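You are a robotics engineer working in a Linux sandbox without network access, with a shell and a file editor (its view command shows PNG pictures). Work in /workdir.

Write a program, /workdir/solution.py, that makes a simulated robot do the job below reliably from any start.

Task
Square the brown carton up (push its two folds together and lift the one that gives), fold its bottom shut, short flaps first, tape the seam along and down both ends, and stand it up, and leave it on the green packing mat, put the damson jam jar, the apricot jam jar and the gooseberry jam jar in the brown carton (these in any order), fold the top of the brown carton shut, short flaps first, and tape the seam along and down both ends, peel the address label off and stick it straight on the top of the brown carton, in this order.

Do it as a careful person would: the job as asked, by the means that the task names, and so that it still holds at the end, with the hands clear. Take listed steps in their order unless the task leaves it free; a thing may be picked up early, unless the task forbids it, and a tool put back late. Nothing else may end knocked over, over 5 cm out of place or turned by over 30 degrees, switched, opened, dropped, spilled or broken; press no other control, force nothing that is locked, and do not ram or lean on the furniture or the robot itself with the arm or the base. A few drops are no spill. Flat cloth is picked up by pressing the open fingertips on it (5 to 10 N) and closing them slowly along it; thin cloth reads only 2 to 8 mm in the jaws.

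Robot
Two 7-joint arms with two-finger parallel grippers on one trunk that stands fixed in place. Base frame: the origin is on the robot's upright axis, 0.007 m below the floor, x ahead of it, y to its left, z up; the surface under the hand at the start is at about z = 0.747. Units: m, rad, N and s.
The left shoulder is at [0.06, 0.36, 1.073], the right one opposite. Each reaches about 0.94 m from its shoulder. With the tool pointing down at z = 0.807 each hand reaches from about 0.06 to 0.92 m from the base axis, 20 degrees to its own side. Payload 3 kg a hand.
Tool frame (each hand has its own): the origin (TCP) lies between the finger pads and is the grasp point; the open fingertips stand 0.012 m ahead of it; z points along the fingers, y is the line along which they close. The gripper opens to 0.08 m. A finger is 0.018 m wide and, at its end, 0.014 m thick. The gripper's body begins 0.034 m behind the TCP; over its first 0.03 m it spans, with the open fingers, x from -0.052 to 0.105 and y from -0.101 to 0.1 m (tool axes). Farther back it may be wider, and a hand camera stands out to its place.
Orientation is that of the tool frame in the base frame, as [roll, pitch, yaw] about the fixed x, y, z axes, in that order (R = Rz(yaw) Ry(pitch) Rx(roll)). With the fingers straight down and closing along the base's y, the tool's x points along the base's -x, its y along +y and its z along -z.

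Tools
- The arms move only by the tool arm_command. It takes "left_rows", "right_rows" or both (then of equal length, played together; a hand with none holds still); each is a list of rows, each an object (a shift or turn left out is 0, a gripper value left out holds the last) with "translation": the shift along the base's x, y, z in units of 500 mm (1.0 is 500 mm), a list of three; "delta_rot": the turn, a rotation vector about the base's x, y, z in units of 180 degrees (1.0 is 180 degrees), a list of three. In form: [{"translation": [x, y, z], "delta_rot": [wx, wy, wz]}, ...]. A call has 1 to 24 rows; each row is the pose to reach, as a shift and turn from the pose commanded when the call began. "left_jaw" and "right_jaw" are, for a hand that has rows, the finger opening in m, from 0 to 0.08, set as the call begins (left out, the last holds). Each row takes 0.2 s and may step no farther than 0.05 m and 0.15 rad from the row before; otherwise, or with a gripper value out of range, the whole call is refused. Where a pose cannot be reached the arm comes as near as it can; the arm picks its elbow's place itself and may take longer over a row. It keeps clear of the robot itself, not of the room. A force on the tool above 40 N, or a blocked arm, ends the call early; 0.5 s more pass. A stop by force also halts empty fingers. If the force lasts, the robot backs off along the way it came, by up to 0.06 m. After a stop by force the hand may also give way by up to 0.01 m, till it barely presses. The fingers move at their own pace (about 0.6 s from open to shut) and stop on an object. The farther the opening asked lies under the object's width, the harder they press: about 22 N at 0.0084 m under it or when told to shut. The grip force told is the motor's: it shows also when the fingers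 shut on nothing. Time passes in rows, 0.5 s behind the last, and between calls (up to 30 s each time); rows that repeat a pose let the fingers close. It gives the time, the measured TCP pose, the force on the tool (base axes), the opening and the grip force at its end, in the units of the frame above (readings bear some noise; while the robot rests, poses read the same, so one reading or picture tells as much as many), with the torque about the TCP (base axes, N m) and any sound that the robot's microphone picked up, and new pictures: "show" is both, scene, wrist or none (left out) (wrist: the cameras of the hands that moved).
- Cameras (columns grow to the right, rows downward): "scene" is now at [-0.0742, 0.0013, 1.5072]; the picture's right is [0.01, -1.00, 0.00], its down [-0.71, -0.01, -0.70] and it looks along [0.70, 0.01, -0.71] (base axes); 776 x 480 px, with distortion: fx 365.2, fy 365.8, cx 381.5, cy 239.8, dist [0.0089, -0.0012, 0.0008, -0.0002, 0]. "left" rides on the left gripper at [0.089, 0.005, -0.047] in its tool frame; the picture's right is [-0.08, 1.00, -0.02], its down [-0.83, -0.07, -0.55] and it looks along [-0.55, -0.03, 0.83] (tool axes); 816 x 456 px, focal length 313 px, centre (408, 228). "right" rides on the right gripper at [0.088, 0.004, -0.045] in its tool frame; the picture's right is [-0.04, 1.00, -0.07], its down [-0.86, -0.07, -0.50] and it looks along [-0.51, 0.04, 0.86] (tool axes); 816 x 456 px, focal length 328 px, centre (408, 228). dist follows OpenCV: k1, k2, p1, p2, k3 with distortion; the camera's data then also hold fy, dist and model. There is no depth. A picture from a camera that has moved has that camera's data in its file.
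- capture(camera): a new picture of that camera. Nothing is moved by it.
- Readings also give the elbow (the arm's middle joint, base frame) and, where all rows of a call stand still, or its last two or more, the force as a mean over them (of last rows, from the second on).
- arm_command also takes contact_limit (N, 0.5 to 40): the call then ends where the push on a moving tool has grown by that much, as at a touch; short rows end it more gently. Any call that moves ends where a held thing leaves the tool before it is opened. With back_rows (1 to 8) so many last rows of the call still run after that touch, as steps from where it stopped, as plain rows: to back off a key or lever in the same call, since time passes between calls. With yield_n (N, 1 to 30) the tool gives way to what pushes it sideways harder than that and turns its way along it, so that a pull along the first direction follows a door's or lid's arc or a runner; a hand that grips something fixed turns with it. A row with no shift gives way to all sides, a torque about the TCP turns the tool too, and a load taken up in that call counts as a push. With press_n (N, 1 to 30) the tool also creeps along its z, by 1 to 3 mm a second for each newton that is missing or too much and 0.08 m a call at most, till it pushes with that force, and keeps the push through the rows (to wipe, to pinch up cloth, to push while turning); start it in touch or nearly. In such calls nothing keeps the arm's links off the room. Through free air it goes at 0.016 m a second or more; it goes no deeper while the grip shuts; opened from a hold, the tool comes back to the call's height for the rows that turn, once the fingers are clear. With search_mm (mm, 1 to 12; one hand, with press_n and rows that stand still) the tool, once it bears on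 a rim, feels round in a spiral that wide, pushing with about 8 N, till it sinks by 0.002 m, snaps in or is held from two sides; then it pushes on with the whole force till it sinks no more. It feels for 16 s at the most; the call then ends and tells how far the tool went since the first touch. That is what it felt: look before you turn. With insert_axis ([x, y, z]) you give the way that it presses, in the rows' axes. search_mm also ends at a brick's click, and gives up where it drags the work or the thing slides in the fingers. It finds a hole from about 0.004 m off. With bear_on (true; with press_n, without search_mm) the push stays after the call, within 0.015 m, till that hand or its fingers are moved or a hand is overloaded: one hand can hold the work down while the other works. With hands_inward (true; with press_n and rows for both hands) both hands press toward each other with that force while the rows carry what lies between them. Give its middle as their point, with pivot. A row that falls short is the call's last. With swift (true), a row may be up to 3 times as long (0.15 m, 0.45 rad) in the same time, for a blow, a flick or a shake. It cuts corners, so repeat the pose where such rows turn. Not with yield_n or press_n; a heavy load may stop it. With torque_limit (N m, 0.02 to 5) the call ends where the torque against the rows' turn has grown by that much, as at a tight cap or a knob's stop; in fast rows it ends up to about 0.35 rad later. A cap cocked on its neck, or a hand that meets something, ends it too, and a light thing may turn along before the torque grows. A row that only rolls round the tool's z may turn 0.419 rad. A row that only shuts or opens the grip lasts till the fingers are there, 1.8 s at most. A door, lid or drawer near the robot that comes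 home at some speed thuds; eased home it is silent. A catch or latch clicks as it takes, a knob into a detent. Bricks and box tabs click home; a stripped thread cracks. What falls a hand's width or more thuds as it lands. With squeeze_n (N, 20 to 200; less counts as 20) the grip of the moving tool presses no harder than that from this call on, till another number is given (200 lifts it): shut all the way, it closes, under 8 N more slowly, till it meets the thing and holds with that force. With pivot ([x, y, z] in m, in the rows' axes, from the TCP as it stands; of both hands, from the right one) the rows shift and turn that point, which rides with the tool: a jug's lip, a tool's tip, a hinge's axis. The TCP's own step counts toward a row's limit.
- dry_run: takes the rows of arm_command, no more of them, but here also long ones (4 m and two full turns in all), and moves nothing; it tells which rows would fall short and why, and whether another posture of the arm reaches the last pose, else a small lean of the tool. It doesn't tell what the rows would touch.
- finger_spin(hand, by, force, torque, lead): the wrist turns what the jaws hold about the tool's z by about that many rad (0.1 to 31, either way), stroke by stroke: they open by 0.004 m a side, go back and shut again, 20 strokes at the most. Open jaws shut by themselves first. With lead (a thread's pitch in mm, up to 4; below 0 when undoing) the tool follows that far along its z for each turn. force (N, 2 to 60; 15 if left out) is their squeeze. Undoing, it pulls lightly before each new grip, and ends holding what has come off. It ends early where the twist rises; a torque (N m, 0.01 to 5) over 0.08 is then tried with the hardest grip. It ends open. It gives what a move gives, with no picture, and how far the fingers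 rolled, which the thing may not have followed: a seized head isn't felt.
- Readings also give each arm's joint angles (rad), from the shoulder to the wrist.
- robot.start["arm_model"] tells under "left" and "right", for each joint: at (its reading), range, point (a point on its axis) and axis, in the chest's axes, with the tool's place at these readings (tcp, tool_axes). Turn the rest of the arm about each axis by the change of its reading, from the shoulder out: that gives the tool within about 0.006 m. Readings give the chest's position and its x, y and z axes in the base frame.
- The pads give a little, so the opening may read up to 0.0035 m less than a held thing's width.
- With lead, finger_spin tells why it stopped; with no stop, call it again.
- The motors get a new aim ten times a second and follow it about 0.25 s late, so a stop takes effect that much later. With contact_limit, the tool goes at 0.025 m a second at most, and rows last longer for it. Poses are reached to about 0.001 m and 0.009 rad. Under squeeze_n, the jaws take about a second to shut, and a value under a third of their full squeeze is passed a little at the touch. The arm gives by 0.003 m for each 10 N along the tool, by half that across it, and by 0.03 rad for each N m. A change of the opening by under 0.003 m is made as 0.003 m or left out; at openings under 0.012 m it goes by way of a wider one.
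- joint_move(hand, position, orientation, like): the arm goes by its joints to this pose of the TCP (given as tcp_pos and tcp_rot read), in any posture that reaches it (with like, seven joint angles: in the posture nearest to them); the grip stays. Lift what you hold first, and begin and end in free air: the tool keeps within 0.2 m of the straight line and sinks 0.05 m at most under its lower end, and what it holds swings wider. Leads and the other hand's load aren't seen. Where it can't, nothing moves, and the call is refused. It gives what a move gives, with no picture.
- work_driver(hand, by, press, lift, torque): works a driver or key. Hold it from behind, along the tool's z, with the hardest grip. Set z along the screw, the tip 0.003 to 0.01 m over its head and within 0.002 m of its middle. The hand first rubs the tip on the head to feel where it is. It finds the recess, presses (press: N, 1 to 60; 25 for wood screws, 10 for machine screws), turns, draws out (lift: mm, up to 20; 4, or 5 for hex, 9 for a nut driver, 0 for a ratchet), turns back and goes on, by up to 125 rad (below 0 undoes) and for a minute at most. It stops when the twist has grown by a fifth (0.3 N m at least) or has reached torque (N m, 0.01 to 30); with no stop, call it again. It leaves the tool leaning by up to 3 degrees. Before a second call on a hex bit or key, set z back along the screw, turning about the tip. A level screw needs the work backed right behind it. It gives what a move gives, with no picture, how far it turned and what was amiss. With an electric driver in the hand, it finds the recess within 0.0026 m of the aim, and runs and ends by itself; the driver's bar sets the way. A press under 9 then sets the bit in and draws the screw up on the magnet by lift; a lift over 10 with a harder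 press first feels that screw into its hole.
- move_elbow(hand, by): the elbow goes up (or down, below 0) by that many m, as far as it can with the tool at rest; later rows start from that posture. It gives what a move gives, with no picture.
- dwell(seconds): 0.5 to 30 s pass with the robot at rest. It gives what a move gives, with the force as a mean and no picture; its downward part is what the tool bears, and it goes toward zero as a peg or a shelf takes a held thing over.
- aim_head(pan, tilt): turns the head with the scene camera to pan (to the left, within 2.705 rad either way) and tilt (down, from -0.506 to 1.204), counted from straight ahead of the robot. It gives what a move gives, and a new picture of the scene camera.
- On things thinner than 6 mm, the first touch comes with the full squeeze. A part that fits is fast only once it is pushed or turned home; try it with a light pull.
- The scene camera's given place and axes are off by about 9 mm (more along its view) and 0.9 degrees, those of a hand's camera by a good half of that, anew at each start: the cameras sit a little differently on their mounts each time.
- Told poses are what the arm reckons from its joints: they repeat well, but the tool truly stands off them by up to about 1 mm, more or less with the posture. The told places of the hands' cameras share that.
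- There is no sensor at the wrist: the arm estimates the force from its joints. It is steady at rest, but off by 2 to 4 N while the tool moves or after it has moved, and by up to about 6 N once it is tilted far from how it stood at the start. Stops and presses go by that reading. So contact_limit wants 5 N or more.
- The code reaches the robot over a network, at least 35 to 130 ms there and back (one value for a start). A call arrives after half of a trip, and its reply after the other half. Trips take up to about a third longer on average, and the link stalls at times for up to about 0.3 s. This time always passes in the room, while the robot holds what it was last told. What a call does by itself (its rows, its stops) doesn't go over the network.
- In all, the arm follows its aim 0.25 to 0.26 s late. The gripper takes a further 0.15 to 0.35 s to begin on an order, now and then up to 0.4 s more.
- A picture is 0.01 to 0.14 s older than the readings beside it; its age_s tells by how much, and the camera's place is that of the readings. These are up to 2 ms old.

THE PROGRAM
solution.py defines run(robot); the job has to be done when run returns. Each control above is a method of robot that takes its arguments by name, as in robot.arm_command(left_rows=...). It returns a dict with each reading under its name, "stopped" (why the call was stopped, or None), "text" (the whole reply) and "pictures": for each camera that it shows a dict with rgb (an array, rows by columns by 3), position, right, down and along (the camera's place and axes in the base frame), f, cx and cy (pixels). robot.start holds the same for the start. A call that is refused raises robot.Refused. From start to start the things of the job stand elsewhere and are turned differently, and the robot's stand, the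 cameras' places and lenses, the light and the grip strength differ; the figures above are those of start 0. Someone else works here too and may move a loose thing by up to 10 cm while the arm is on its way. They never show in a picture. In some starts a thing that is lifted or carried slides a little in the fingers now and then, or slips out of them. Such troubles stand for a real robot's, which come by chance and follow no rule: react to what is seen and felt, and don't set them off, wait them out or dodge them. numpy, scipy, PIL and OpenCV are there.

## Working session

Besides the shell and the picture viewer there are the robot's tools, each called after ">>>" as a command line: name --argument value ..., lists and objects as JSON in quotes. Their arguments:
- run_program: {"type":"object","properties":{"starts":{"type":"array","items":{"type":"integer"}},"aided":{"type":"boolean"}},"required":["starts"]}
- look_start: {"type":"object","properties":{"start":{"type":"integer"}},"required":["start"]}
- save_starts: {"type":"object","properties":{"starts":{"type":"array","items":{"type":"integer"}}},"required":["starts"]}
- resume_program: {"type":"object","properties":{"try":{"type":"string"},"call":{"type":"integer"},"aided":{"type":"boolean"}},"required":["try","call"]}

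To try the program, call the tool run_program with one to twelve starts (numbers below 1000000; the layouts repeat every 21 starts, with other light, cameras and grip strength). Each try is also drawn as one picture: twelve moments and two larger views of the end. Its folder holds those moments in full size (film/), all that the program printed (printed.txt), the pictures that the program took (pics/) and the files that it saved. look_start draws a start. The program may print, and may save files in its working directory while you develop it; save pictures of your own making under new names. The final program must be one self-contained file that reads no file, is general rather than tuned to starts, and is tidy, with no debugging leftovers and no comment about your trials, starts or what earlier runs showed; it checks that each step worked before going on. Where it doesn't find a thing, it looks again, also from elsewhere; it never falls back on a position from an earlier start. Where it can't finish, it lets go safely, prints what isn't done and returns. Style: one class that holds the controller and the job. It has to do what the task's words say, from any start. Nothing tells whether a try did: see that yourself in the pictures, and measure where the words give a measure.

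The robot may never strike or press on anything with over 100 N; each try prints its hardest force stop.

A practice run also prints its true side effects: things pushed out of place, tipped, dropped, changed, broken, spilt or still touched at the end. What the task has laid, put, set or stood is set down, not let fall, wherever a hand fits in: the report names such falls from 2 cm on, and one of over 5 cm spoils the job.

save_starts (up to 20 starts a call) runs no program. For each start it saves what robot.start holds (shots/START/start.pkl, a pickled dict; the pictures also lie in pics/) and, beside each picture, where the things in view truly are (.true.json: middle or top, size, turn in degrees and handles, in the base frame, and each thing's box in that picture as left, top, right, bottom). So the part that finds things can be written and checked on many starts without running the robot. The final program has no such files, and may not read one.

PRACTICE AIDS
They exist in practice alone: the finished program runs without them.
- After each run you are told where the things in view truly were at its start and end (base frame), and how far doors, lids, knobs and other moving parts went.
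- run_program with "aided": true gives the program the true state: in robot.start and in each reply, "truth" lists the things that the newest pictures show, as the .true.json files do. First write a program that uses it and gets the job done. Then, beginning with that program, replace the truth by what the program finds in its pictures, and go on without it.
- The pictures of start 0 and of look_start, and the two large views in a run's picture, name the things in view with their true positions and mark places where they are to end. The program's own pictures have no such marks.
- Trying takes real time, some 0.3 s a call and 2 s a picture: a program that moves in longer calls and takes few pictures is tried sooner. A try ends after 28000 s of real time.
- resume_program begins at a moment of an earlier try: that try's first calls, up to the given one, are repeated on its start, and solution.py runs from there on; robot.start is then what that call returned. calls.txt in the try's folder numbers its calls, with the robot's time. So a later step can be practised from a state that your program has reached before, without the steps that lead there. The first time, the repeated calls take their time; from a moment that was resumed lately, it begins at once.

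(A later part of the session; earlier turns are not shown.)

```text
truly, at the end (base frame, m): brown carton middle [0.732, -0.031, 0.794], turned -6.0 degrees; address label middle [0.692, -0.064, 0.845], turned -95.0 degrees; label feeder middle [0.741, 0.199, 0.782], turned -94.0 degrees; brown carton back top flap middle [0.722, -0.139, 0.843], turned to 90.2 degrees (shut 90.0, open 0.0); brown carton front top flap middle [0.728, -0.067, 0.843], turned to 90.2 degrees (shut 90.0, open 0.0); brown carton back wall middle [0.718, -0.174, 0.794], turned to 90.5 degrees (shut 90.0, open 0.0); brown carton left top flap middle [0.659, -0.096, 0.839], turned to 89.9 degrees (shut 90.0, open 0.0); brown carton right top flap middle [0.791, -0.11, 0.839], turned to 89.9 degrees (shut 90.0, open 0.0); brown carton left wall middle [0.624, -0.093, 0.794], turned to 89.5 degrees (shut 90.0, open 0.0); red tape gun middle [0.752, -0.549, 0.774], turned -5.0 degrees; brown carton right wall middle [0.826, -0.113, 0.794], turned to 89.5 degrees (shut 90.0, open 0.0)
truly, parts that move: brown carton left bottom flap turns from 90 (shut) to 0 (open) degrees: 0 at the start, 0 to 150.5 on the way, 89.7 at the end; brown carton left wall turns from 90 (shut) to 0 (open) degrees: 2 at the start, 2 to 135 on the way, 89.5 at the end; brown carton front bottom flap turns from 90 (shut) to 0 (open) degrees: 0 at the start, 0 to 90.5 on the way, 90 at the end; brown carton left top flap turns from 90 (shut) to 0 (open) degrees: 0 at the start, -105.3 to 90 on the way, 89.9 at the end; brown carton front top flap turns from 90 (shut) to 0 (open) degrees: 0 at the start, -102.5 to 90.3 on the way, 90.2 at the end; brown carton right bottom flap turns from 90 (shut) to 0 (open)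 degrees: -0 at the start, -0 to 153.8 on the way, 89.7 at the end; brown carton back bottom flap turns from 90 (shut) to 0 (open) degrees: 0 at the start, -0.2 to 90.5 on the way, 90.1 at the end; brown carton back wall turns from 90 (shut) to 0 (open) degrees: 178 at the start, 45 to 178 on the way, 90.5 at the end
The carton is packed, taped and labelled.

start 171: the program ran to its end; ended at 980 s after 575 calls; force stops 0; side effects: none; picture: runs/089_start171/film.png
truly, at the start (base frame, m): brown carton middle [0.7, 0.054, 0.751], turned -83.0 degrees; green packing mat top [0.711, -0.038, 0.75], turned -93.0 degrees; damson jam jar middle [0.569, -0.276, 0.78], turned -53.0 degrees; brown carton inside top [0.658, 0.049, 0.823], turned -83.0 degrees; apricot jam jar middle [0.543, -0.134, 0.78], turned 35.0 degrees; gooseberry jam jar middle [0.703, -0.264, 0.78], turned 76.0 degrees; address label middle [0.668, 0.257, 0.825], turned -91.0 degrees; brown carton left bottom flap middle [0.617, 0.074, 0.758], turned to 0.0 degrees (shut 90.0, open 0.0); label feeder middle [0.707, 0.257, 0.787], turned -91.0 degrees; red tape gun middle [0.736, -0.447, 0.779], turned 49.0 degrees; brown carton front bottom flap middle [0.617, 0.043, 0.751], turned to 0.0 degrees (shut 90.0, open 0.0); brown carton left wall middle [0.696, 0.084, 0.758], turned to 2.0 degrees (shut 90.0, open 0.0); brown carton right bottom flap middle [0.643, -0.125, 0.754], turned to -0.0 degrees (shut 90.0, open 0.0); brown carton back bottom flap middle [0.635, -0.095, 0.76], turned to 0.0 degrees (shut 90.0, open 0.0); brown carton left top flap middle [0.776, 0.094, 0.758], turned to 0.0 degrees (shut 90.0, open 0.0); brown carton right wall middle [0.722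, -0.115, 0.754], turned to 2.0 degrees (shut 90.0, open 0.0)
truly, at the end (base frame, m): brown carton middle [0.675, 0.009, 0.8], turned -1.0 degrees; address label middle [0.638, -0.028, 0.85], turned -91.0 degrees; brown carton back top flap middle [0.674, -0.099, 0.848], turned to 90.2 degrees (shut 90.0, open 0.0); brown carton front top flap middle [0.674, -0.027, 0.848], turned to 90.2 degrees (shut 90.0, open 0.0); label feeder middle [0.707, 0.257, 0.787], turned -91.0 degrees; brown carton back wall middle [0.673, -0.135, 0.8], turned to 90.5 degrees (shut 90.0, open 0.0); brown carton left top flap middle [0.608, -0.061, 0.844], turned to 89.9 degrees (shut 90.0, open 0.0); red tape gun middle [0.737, -0.447, 0.779], turned 50.0 degrees; brown carton right top flap middle [0.74, -0.064, 0.844], turned to 89.9 degrees (shut 90.0, open 0.0); brown carton left wall middle [0.572, -0.061, 0.8], turned to 89.5 degrees (shut 90.0, open 0.0); brown carton right wall middle [0.776, -0.065, 0.8], turned to 89.5 degrees (shut 90.0, open 0.0)
truly, parts that move: brown carton left bottom flap turns from 90 (shut) to 0 (open) degrees: 0 at the start, 0 to 147.1 on the way, 89.7 at the end; brown carton front bottom flap turns from 90 (shut) to 0 (open) degrees: 0 at the start, 0 to 90.5 on the way, 90 at the end; brown carton left wall turns from 90 (shut) to 0 (open) degrees: 2 at the start, 2 to 135 on the way, 89.5 at the end; brown carton right bottom flap turns from 90 (shut) to 0 (open) degrees: -0 at the start, -0.1 to 155.5 on the way, 89.7 at the end; brown carton back bottom flap turns from 90 (shut) to 0 (open) degrees: 0 at the start, -0.5 to 90.6 on the way, 90 at the end; brown carton left top flap turns from 90 (shut) to 0 (open) degrees: 0 at the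 start, -104.7 to 90.2 on the way, 89.9 at the end; brown carton right wall turns from 90 (shut) to 0 (open) degrees: 2 at the start, 2 to 135 on the way, 89.5 at the end; brown carton back wall turns from 90 (shut) to 0 (open) degrees: 178 at the start, 45 to 178 on the way, 90.5 at the end
The carton is packed, taped and labelled.

start 172: the program ran to its end; ended at 985 s after 588 calls; force stops 0; side effects: none; picture: runs/089_start172/film.png
truly, at the start (base frame, m): brown carton middle [0.727, 0.041, 0.745], turned -90.0 degrees; green packing mat top [0.737, -0.029, 0.743], turned -90.0 degrees; damson jam jar middle [0.593, -0.264, 0.776], turned 98.0 degrees; brown carton inside top [0.685, 0.04, 0.817], turned -90.0 degrees; apricot jam jar middle [0.867, -0.238, 0.776], turned 166.0 degrees; gooseberry jam jar middle [0.765, -0.251, 0.776], turned -152.0 degrees; address label middle [0.668, 0.265, 0.818], turned -90.0 degrees; label feeder middle [0.708, 0.266, 0.781], turned -90.0 degrees; brown carton left bottom flap middle [0.647, 0.071, 0.751], turned to 0.0 degrees (shut 90.0, open 0.0); brown carton left wall middle [0.727, 0.071, 0.751], turned to 2.0 degrees (shut 90.0, open 0.0); brown carton front bottom flap middle [0.643, 0.04, 0.745], turned to 0.0 degrees (shut 90.0, open 0.0); brown carton left top flap middle [0.807, 0.071, 0.751], turned to 0.0 degrees (shut 90.0, open 0.0); brown carton front top flap middle [0.811, 0.041, 0.745], turned to 0.0 degrees (shut 90.0, open 0.0); red tape gun middle [0.786, -0.381, 0.772], turned -49.0 degrees; brown carton right bottom flap middle [0.647, -0.13, 0.747], turned to -0.0 degrees (shut 90.0, open 0.0); brown carton back bottom flap middle [0.643, -0.1, 0.754],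 turned to 0.0 degrees (shut 90.0, open 0.0)
truly, at the end (base frame, m): brown carton middle [0.71, -0.008, 0.793], turned -5.0 degrees; green packing mat top [0.737, -0.029, 0.743], turned -90.0 degrees; address label middle [0.671, -0.042, 0.843], turned -95.0 degrees; brown carton back top flap middle [0.703, -0.115, 0.841], turned to 90.2 degrees (shut 90.0, open 0.0); brown carton front top flap middle [0.707, -0.043, 0.841], turned to 90.2 degrees (shut 90.0, open 0.0); label feeder middle [0.708, 0.266, 0.781], turned -90.0 degrees; brown carton back wall middle [0.7, -0.151, 0.793], turned to 90.6 degrees (shut 90.0, open 0.0); brown carton left top flap middle [0.639, -0.074, 0.838], turned to 89.9 degrees (shut 90.0, open 0.0); red tape gun middle [0.786, -0.381, 0.772], turned -49.0 degrees; brown carton right top flap middle [0.771, -0.085, 0.838], turned to 89.9 degrees (shut 90.0, open 0.0); brown carton left wall middle [0.604, -0.071, 0.793], turned to 89.4 degrees (shut 90.0, open 0.0); brown carton right wall middle [0.807, -0.088, 0.793], turned to 89.4 degrees (shut 90.0, open 0.0)
truly, parts that move: brown carton left bottom flap turns from 90 (shut) to 0 (open) degrees: 0 at the start, 0 to 151.4 on the way, 89.7 at the end; brown carton left wall turns from 90 (shut) to 0 (open) degrees: 2 at the start, 2 to 135 on the way, 89.4 at the end; brown carton front bottom flap turns from 90 (shut) to 0 (open) degrees: 0 at the start, 0 to 90.4 on the way, 90 at the end; brown carton left top flap turns from 90 (shut) to 0 (open) degrees: 0 at the start, -105.4 to 90 on the way, 89.9 at the end; brown carton front top flap turns from 90 (shut) to 0 (open) degrees: 0 at the start, -104.2 to 90.3 on the way, 90.2 at the end; brown carton right bottom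 flap turns from 90 (shut) to 0 (open) degrees: -0 at the start, -0 to 149.6 on the way, 89.7 at the end; brown carton back bottom flap turns from 90 (shut) to 0 (open) degrees: 0 at the start, -0.4 to 90.4 on the way, 90 at the end; brown carton right wall turns from 90 (shut) to 0 (open) degrees: 2 at the start, 2 to 135 on the way, 89.4 at the end
The carton is packed, taped and labelled.

start 173: the program ran to its end; ended at 967 s after 571 calls; force stops 0; side effects: none; picture: runs/089_start173/film.png
truly, at the start (base frame, m): brown carton middle [0.703, 0.12, 0.738], turned -73.0 degrees; green packing mat top [0.723, 0.076, 0.736], turned -90.0 degrees; damson jam jar middle [0.545, -0.049, 0.769], turned 165.0 degrees; brown carton inside top [0.663, 0.108, 0.81], turned -73.0 degrees; apricot jam jar middle [0.559, -0.144, 0.769], turned -129.0 degrees; gooseberry jam jar middle [0.832, -0.143, 0.769], turned 106.0 degrees; address label middle [0.706, 0.353, 0.811], turned -94.0 degrees; label feeder middle [0.746, 0.35, 0.774], turned -94.0 degrees; brown carton right bottom flap middle [0.676, -0.066, 0.741], turned to -0.0 degrees (shut 90.0, open 0.0); brown carton back bottom flap middle [0.663, -0.038, 0.747], turned to 0.0 degrees (shut 90.0, open 0.0); brown carton left bottom flap middle [0.618, 0.126, 0.744], turned to 0.0 degrees (shut 90.0, open 0.0); red tape gun middle [0.74, -0.27, 0.765], turned 26.0 degrees; brown carton left wall middle [0.695, 0.149, 0.744], turned to 2.0 degrees (shut 90.0, open 0.0); brown carton front bottom flap middle [0.623, 0.096, 0.738], turned to 0.0 degrees (shut 90.0, open 0.0); brown carton back wall middle [0.743, -0.014, 0.747], turned to 178.0 degrees (shut 90.0, open 0.0);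 brown carton left top flap middle [0.771, 0.172, 0.744], turned to 0.0 degrees (shut 90.0, open 0.0)
truly, at the end (base frame, m): brown carton middle [0.696, 0.057, 0.786], turned -6.0 degrees; green packing mat top [0.723, 0.076, 0.736], turned -90.0 degrees; address label middle [0.653, 0.024, 0.836], turned -97.0 degrees; brown carton back top flap middle [0.684, -0.051, 0.834], turned to 90.2 degrees (shut 90.0, open 0.0); brown carton front top flap middle [0.693, 0.021, 0.834], turned to 90.2 degrees (shut 90.0, open 0.0); red tape gun middle [0.74, -0.27, 0.765], turned 26.0 degrees; brown carton back wall middle [0.68, -0.086, 0.786], turned to 89.7 degrees (shut 90.0, open 0.0); label feeder middle [0.746, 0.35, 0.774], turned -94.0 degrees; brown carton left top flap middle [0.622, -0.008, 0.831], turned to 89.9 degrees (shut 90.0, open 0.0); brown carton right top flap middle [0.754, -0.022, 0.831], turned to 89.9 degrees (shut 90.0, open 0.0); brown carton left wall middle [0.587, -0.004, 0.786], turned to 90.3 degrees (shut 90.0, open 0.0); brown carton right wall middle [0.79, -0.026, 0.786], turned to 90.3 degrees (shut 90.0, open 0.0)
truly, parts that move: brown carton right bottom flap turns from 90 (shut) to 0 (open) degrees: -0 at the start, -0 to 151.2 on the way, 89.7 at the end; brown carton back bottom flap turns from 90 (shut) to 0 (open) degrees: 0 at the start, -0.3 to 90.5 on the way, 90 at the end; brown carton left bottom flap turns from 90 (shut) to 0 (open) degrees: 0 at the start, 0 to 151.5 on the way, 89.7 at the end; brown carton left wall turns from 90 (shut) to 0 (open) degrees: 2 at the start, 2 to 135 on the way, 90.3 at the end; brown carton front bottom flap turns from 90 (shut) to 0 (open) degrees: 0 at the start, -0.1 to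 90.5 on the way, 90.1 at the end; brown carton back wall turns from 90 (shut) to 0 (open) degrees: 178 at the start, 45 to 178 on the way, 89.7 at the end; brown carton left top flap turns from 90 (shut) to 0 (open) degrees: 0 at the start, -108.2 to 90.9 on the way, 89.9 at the end; brown carton back top flap turns from 90 (shut) to 0 (open) degrees: 0 at the start, -106.7 to 90.3 on the way, 90.2 at the end
The carton is packed, taped and labelled.

start 177: the program ran to its end; ended at 952 s after 579 calls; force stops 0; side effects: none; picture: runs/089_start177/film.png
truly, at the start (base frame, m): brown carton middle [0.683, -0.007, 0.74], turned -84.0 degrees; green packing mat top [0.713, -0.11, 0.738], turned -94.0 degrees; damson jam jar middle [0.549, -0.326, 0.77], turned -116.0 degrees; brown carton inside top [0.641, -0.011, 0.812], turned -84.0 degrees; apricot jam jar middle [0.641, -0.34, 0.77], turned -97.0 degrees; gooseberry jam jar middle [0.726, -0.353, 0.77], turned 58.0 degrees; address label middle [0.719, 0.229, 0.814], turned -131.0 degrees; label feeder middle [0.748, 0.203, 0.776], turned -131.0 degrees; brown carton left wall middle [0.68, 0.023, 0.747], turned to 2.0 degrees (shut 90.0, open 0.0); brown carton left bottom flap middle [0.6, 0.015, 0.747], turned to 0.0 degrees (shut 90.0, open 0.0); brown carton right bottom flap middle [0.622, -0.184, 0.743], turned to -0.0 degrees (shut 90.0, open 0.0); brown carton left top flap middle [0.759, 0.032, 0.747], turned to 0.0 degrees (shut 90.0, open 0.0); brown carton back bottom flap middle [0.614, -0.155, 0.749], turned to 0.0 degrees (shut 90.0, open 0.0); brown carton front bottom flap middle [0.6, -0.016, 0.74], turned to 0.0 degrees (shut 90.0, open 0.0); brown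 carton front top flap middle [0.766, 0.002, 0.74], turned to 0.0 degrees (shut 90.0, open 0.0); brown carton back wall middle [0.698, -0.146, 0.749], turned to 178.0 degrees (shut 90.0, open 0.0)
truly, at the end (base frame, m): brown carton middle [0.685, -0.03, 0.788], turned -2.0 degrees; address label middle [0.648, -0.063, 0.838], turned -92.0 degrees; brown carton back top flap middle [0.684, -0.138, 0.836], turned to 90.2 degrees (shut 90.0, open 0.0); brown carton front top flap middle [0.684, -0.065, 0.836], turned to 90.2 degrees (shut 90.0, open 0.0); label feeder middle [0.748, 0.203, 0.776], turned -131.0 degrees; brown carton back wall middle [0.682, -0.173, 0.788], turned to 90.8 degrees (shut 90.0, open 0.0); brown carton left top flap middle [0.618, -0.099, 0.833], turned to 89.9 degrees (shut 90.0, open 0.0); red tape gun middle [0.715, -0.501, 0.767], turned 58.0 degrees; brown carton right top flap middle [0.75, -0.104, 0.833], turned to 89.9 degrees (shut 90.0, open 0.0); brown carton left wall middle [0.582, -0.098, 0.788], turned to 89.2 degrees (shut 90.0, open 0.0); brown carton right wall middle [0.786, -0.105, 0.788], turned to 89.2 degrees (shut 90.0, open 0.0)
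truly, parts that move: brown carton left wall turns from 90 (shut) to 0 (open) degrees: 2 at the start, 2 to 135 on the way, 89.2 at the end; brown carton left bottom flap turns from 90 (shut) to 0 (open) degrees: 0 at the start, 0 to 151.2 on the way, 89.7 at the end; brown carton right bottom flap turns from 90 (shut) to 0 (open) degrees: -0 at the start, -0 to 151.5 on the way, 89.7 at the end; brown carton left top flap turns from 90 (shut) to 0 (open) degrees: 0 at the start, -105 to 90.2 on the way, 89.9 at the end; brown carton back bottom flap turns from 90 (shut) to 0 (open) degrees: 0 at the start, -0.5 to 90.4 on the way, 90 at the end; brown carton front bottom flap turns from 90 (shut) to 0 (open) degrees: 0 at the start, 0 to 90.5 on the way, 90 at the end; brown carton front top flap turns from 90 (shut) to 0 (open) degrees: 0 at the start, -102.8 to 90.3 on the way, 90.2 at the end; brown carton back wall turns from 90 (shut) to 0 (open) degrees: 178 at the start, 45 to 178 on the way, 90.8 at the end
The carton is packed, taped and labelled.

start 185: the program ran to its end; ended at 1053 s after 620 calls; force stops 0; side effects: none; picture: runs/089_start185/film.png
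truly, at the start (base frame, m): green packing mat top [0.72, -0.107, 0.73], turned -95.0 degrees; damson jam jar middle [0.56, -0.369, 0.761], turned -117.0 degrees; brown carton inside top [0.661, -0.056, 0.804], turned -95.0 degrees; apricot jam jar middle [0.702, -0.331, 0.761], turned -91.0 degrees; gooseberry jam jar middle [0.897, -0.232, 0.761], turned 55.0 degrees; address label middle [0.61, 0.184, 0.805], turned -93.0 degrees; brown carton left bottom flap middle [0.626, -0.023, 0.738], turned to 0.0 degrees (shut 90.0, open 0.0); label feeder middle [0.65, 0.182, 0.768], turned -93.0 degrees; brown carton front bottom flap middle [0.62, -0.052, 0.732], turned to 0.0 degrees (shut 90.0, open 0.0); brown carton left wall middle [0.706, -0.029, 0.738], turned to 2.0 degrees (shut 90.0, open 0.0); brown carton right bottom flap middle [0.61, -0.222, 0.734], turned to -0.0 degrees (shut 90.0, open 0.0); brown carton back bottom flap middle [0.609, -0.192, 0.741], turned to 0.0 degrees (shut 90.0, open 0.0); brown carton left top flap middle [0.786, -0.036, 0.738], turned to 0.0 degrees (shut 90.0, open 0.0); brown carton back wall middle [0.692, -0.199, 0.741], turned to 178.0 degrees (shut 90.0, open 0.0); brown carton front top flap middle [0.787, -0.066, 0.732], turned to 0.0 degrees (shut 90.0, open 0.0)
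truly, at the end (base frame, m): brown carton middle [0.693, -0.027, 0.78], turned -3.0 degrees; address label middle [0.655, -0.061, 0.83], turned -93.0 degrees; label feeder middle [0.65, 0.182, 0.768], turned -93.0 degrees; brown carton back top flap middle [0.688, -0.135, 0.828], turned to 90.2 degrees (shut 90.0, open 0.0); brown carton front top flap middle [0.691, -0.062, 0.828], turned to 90.2 degrees (shut 90.0, open 0.0); brown carton back wall middle [0.686, -0.17, 0.78], turned to 90.6 degrees (shut 90.0, open 0.0); brown carton left top flap middle [0.624, -0.095, 0.824], turned to 89.9 degrees (shut 90.0, open 0.0); brown carton right top flap middle [0.756, -0.102, 0.824], turned to 89.9 degrees (shut 90.0, open 0.0); brown carton left wall middle [0.588, -0.093, 0.78], turned to 89.4 degrees (shut 90.0, open 0.0); brown carton right wall middle [0.791, -0.104, 0.78], turned to 89.4 degrees (shut 90.0, open 0.0); red tape gun middle [0.851, -0.494, 0.759], turned -62.0 degrees
truly, parts that move: brown carton left bottom flap turns from 90 (shut) to 0 (open) degrees: 0 at the start, 0 to 154 on the way, 89.7 at the end; brown carton front bottom flap turns from 90 (shut) to 0 (open) degrees: 0 at the start, 0 to 90.5 on the way, 90 at the end; brown carton left wall turns from 90 (shut) to 0 (open) degrees: 2 at the start, 2 to 135 on the way, 89.4 at the end; brown carton right bottom flap turns from 90 (shut) to 0 (open) degrees: -0 at the start, -0 to 149 on the way, 89.7 at the end; brown carton back bottom flap turns from 90 (shut) to 0 (open) degrees: 0 at the start, -0.8 to 90.5 on the way, 90 at the end; brown carton left top flap turns from 90 (shut) to 0 (open) degrees: 0 at the start, -106.6 to 90 on the way, 89.9 at the end; brown carton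 back wall turns from 90 (shut) to 0 (open) degrees: 178 at the start, 45 to 178 on the way, 90.6 at the end; brown carton front top flap turns from 90 (shut) to 0 (open) degrees: 0 at the start, -104.7 to 90.3 on the way, 90.2 at the end
The carton is packed, taped and labelled.
```

```bash
cd /workdir; md5sum solution.py; ls runs | tail -30; ls runs/089_start167 runs/089_start167/pics | head -80; cat runs/089_start167/printed.txt
```

```text
ec2e7e85ed1a75004e9aa818d9ea0784  solution.py
43e566b2c05e0cb643f5a67662389d63  ../solution.py
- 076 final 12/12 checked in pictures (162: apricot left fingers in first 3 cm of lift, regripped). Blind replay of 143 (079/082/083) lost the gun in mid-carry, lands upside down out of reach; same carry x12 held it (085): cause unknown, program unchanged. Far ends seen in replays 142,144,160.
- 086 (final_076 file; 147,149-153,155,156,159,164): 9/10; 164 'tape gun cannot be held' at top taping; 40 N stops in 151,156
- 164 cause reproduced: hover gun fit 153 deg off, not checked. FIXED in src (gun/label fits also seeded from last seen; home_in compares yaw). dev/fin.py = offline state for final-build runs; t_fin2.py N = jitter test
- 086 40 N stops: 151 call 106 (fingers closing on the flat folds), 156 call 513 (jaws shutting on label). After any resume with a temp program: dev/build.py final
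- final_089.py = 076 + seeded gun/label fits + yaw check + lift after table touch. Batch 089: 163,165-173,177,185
080_start144
081_start160
082_start143
083_start143
084_start143
085_start143
086_start147
086_start149
086_start150
086_start151
086_start152
086_start153
086_start155
086_start156
086_start159
086_start164
087_start151
088_start156
089_start163
089_start165
089_start166
089_start167
089_start168
089_start169
089_start170
089_start171
089_start172
089_start173
089_start177
089_start185
runs/089_start167:
calls.txt
film
film.png
pics
printed.txt
solution.py

runs/089_start167/pics:
000_left.json
000_left.png
000_right.json
000_right.png
000_scene.json
000_scene.png
005_scene.json
005_scene.png
006_left.json
006_left.png
007_right.json
007_right.png
010_left.json
010_left.png
011_right.json
011_right.png
015_left.json
015_left.png
016_right.json
016_right.png
020_left.json
020_left.png
021_right.json
021_right.png
026_scene.json
026_scene.png
027_left.json
027_left.png
028_right.json
028_right.png
031_left.json
031_left.png
032_right.json
032_right.png
036_left.json
036_left.png
037_right.json
037_right.png
041_left.json
041_left.png
042_right.json
042_right.png
047_scene.json
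047_scene.png
048_left.json
048_left.png
049_right.json
049_right.png
052_left.json
052_left.png
053_right.json
053_right.png
058_left.json
058_left.png
059_right.json
059_right.png
062_left.json
062_left.png
063_right.json
063_right.png
Not done (the carton is not to be found): make room, square the carton up, fold its bottom shut, tape its bottom, stand it on the mat, put the jars in, fold its top shut, tape its top, stick the label on
```

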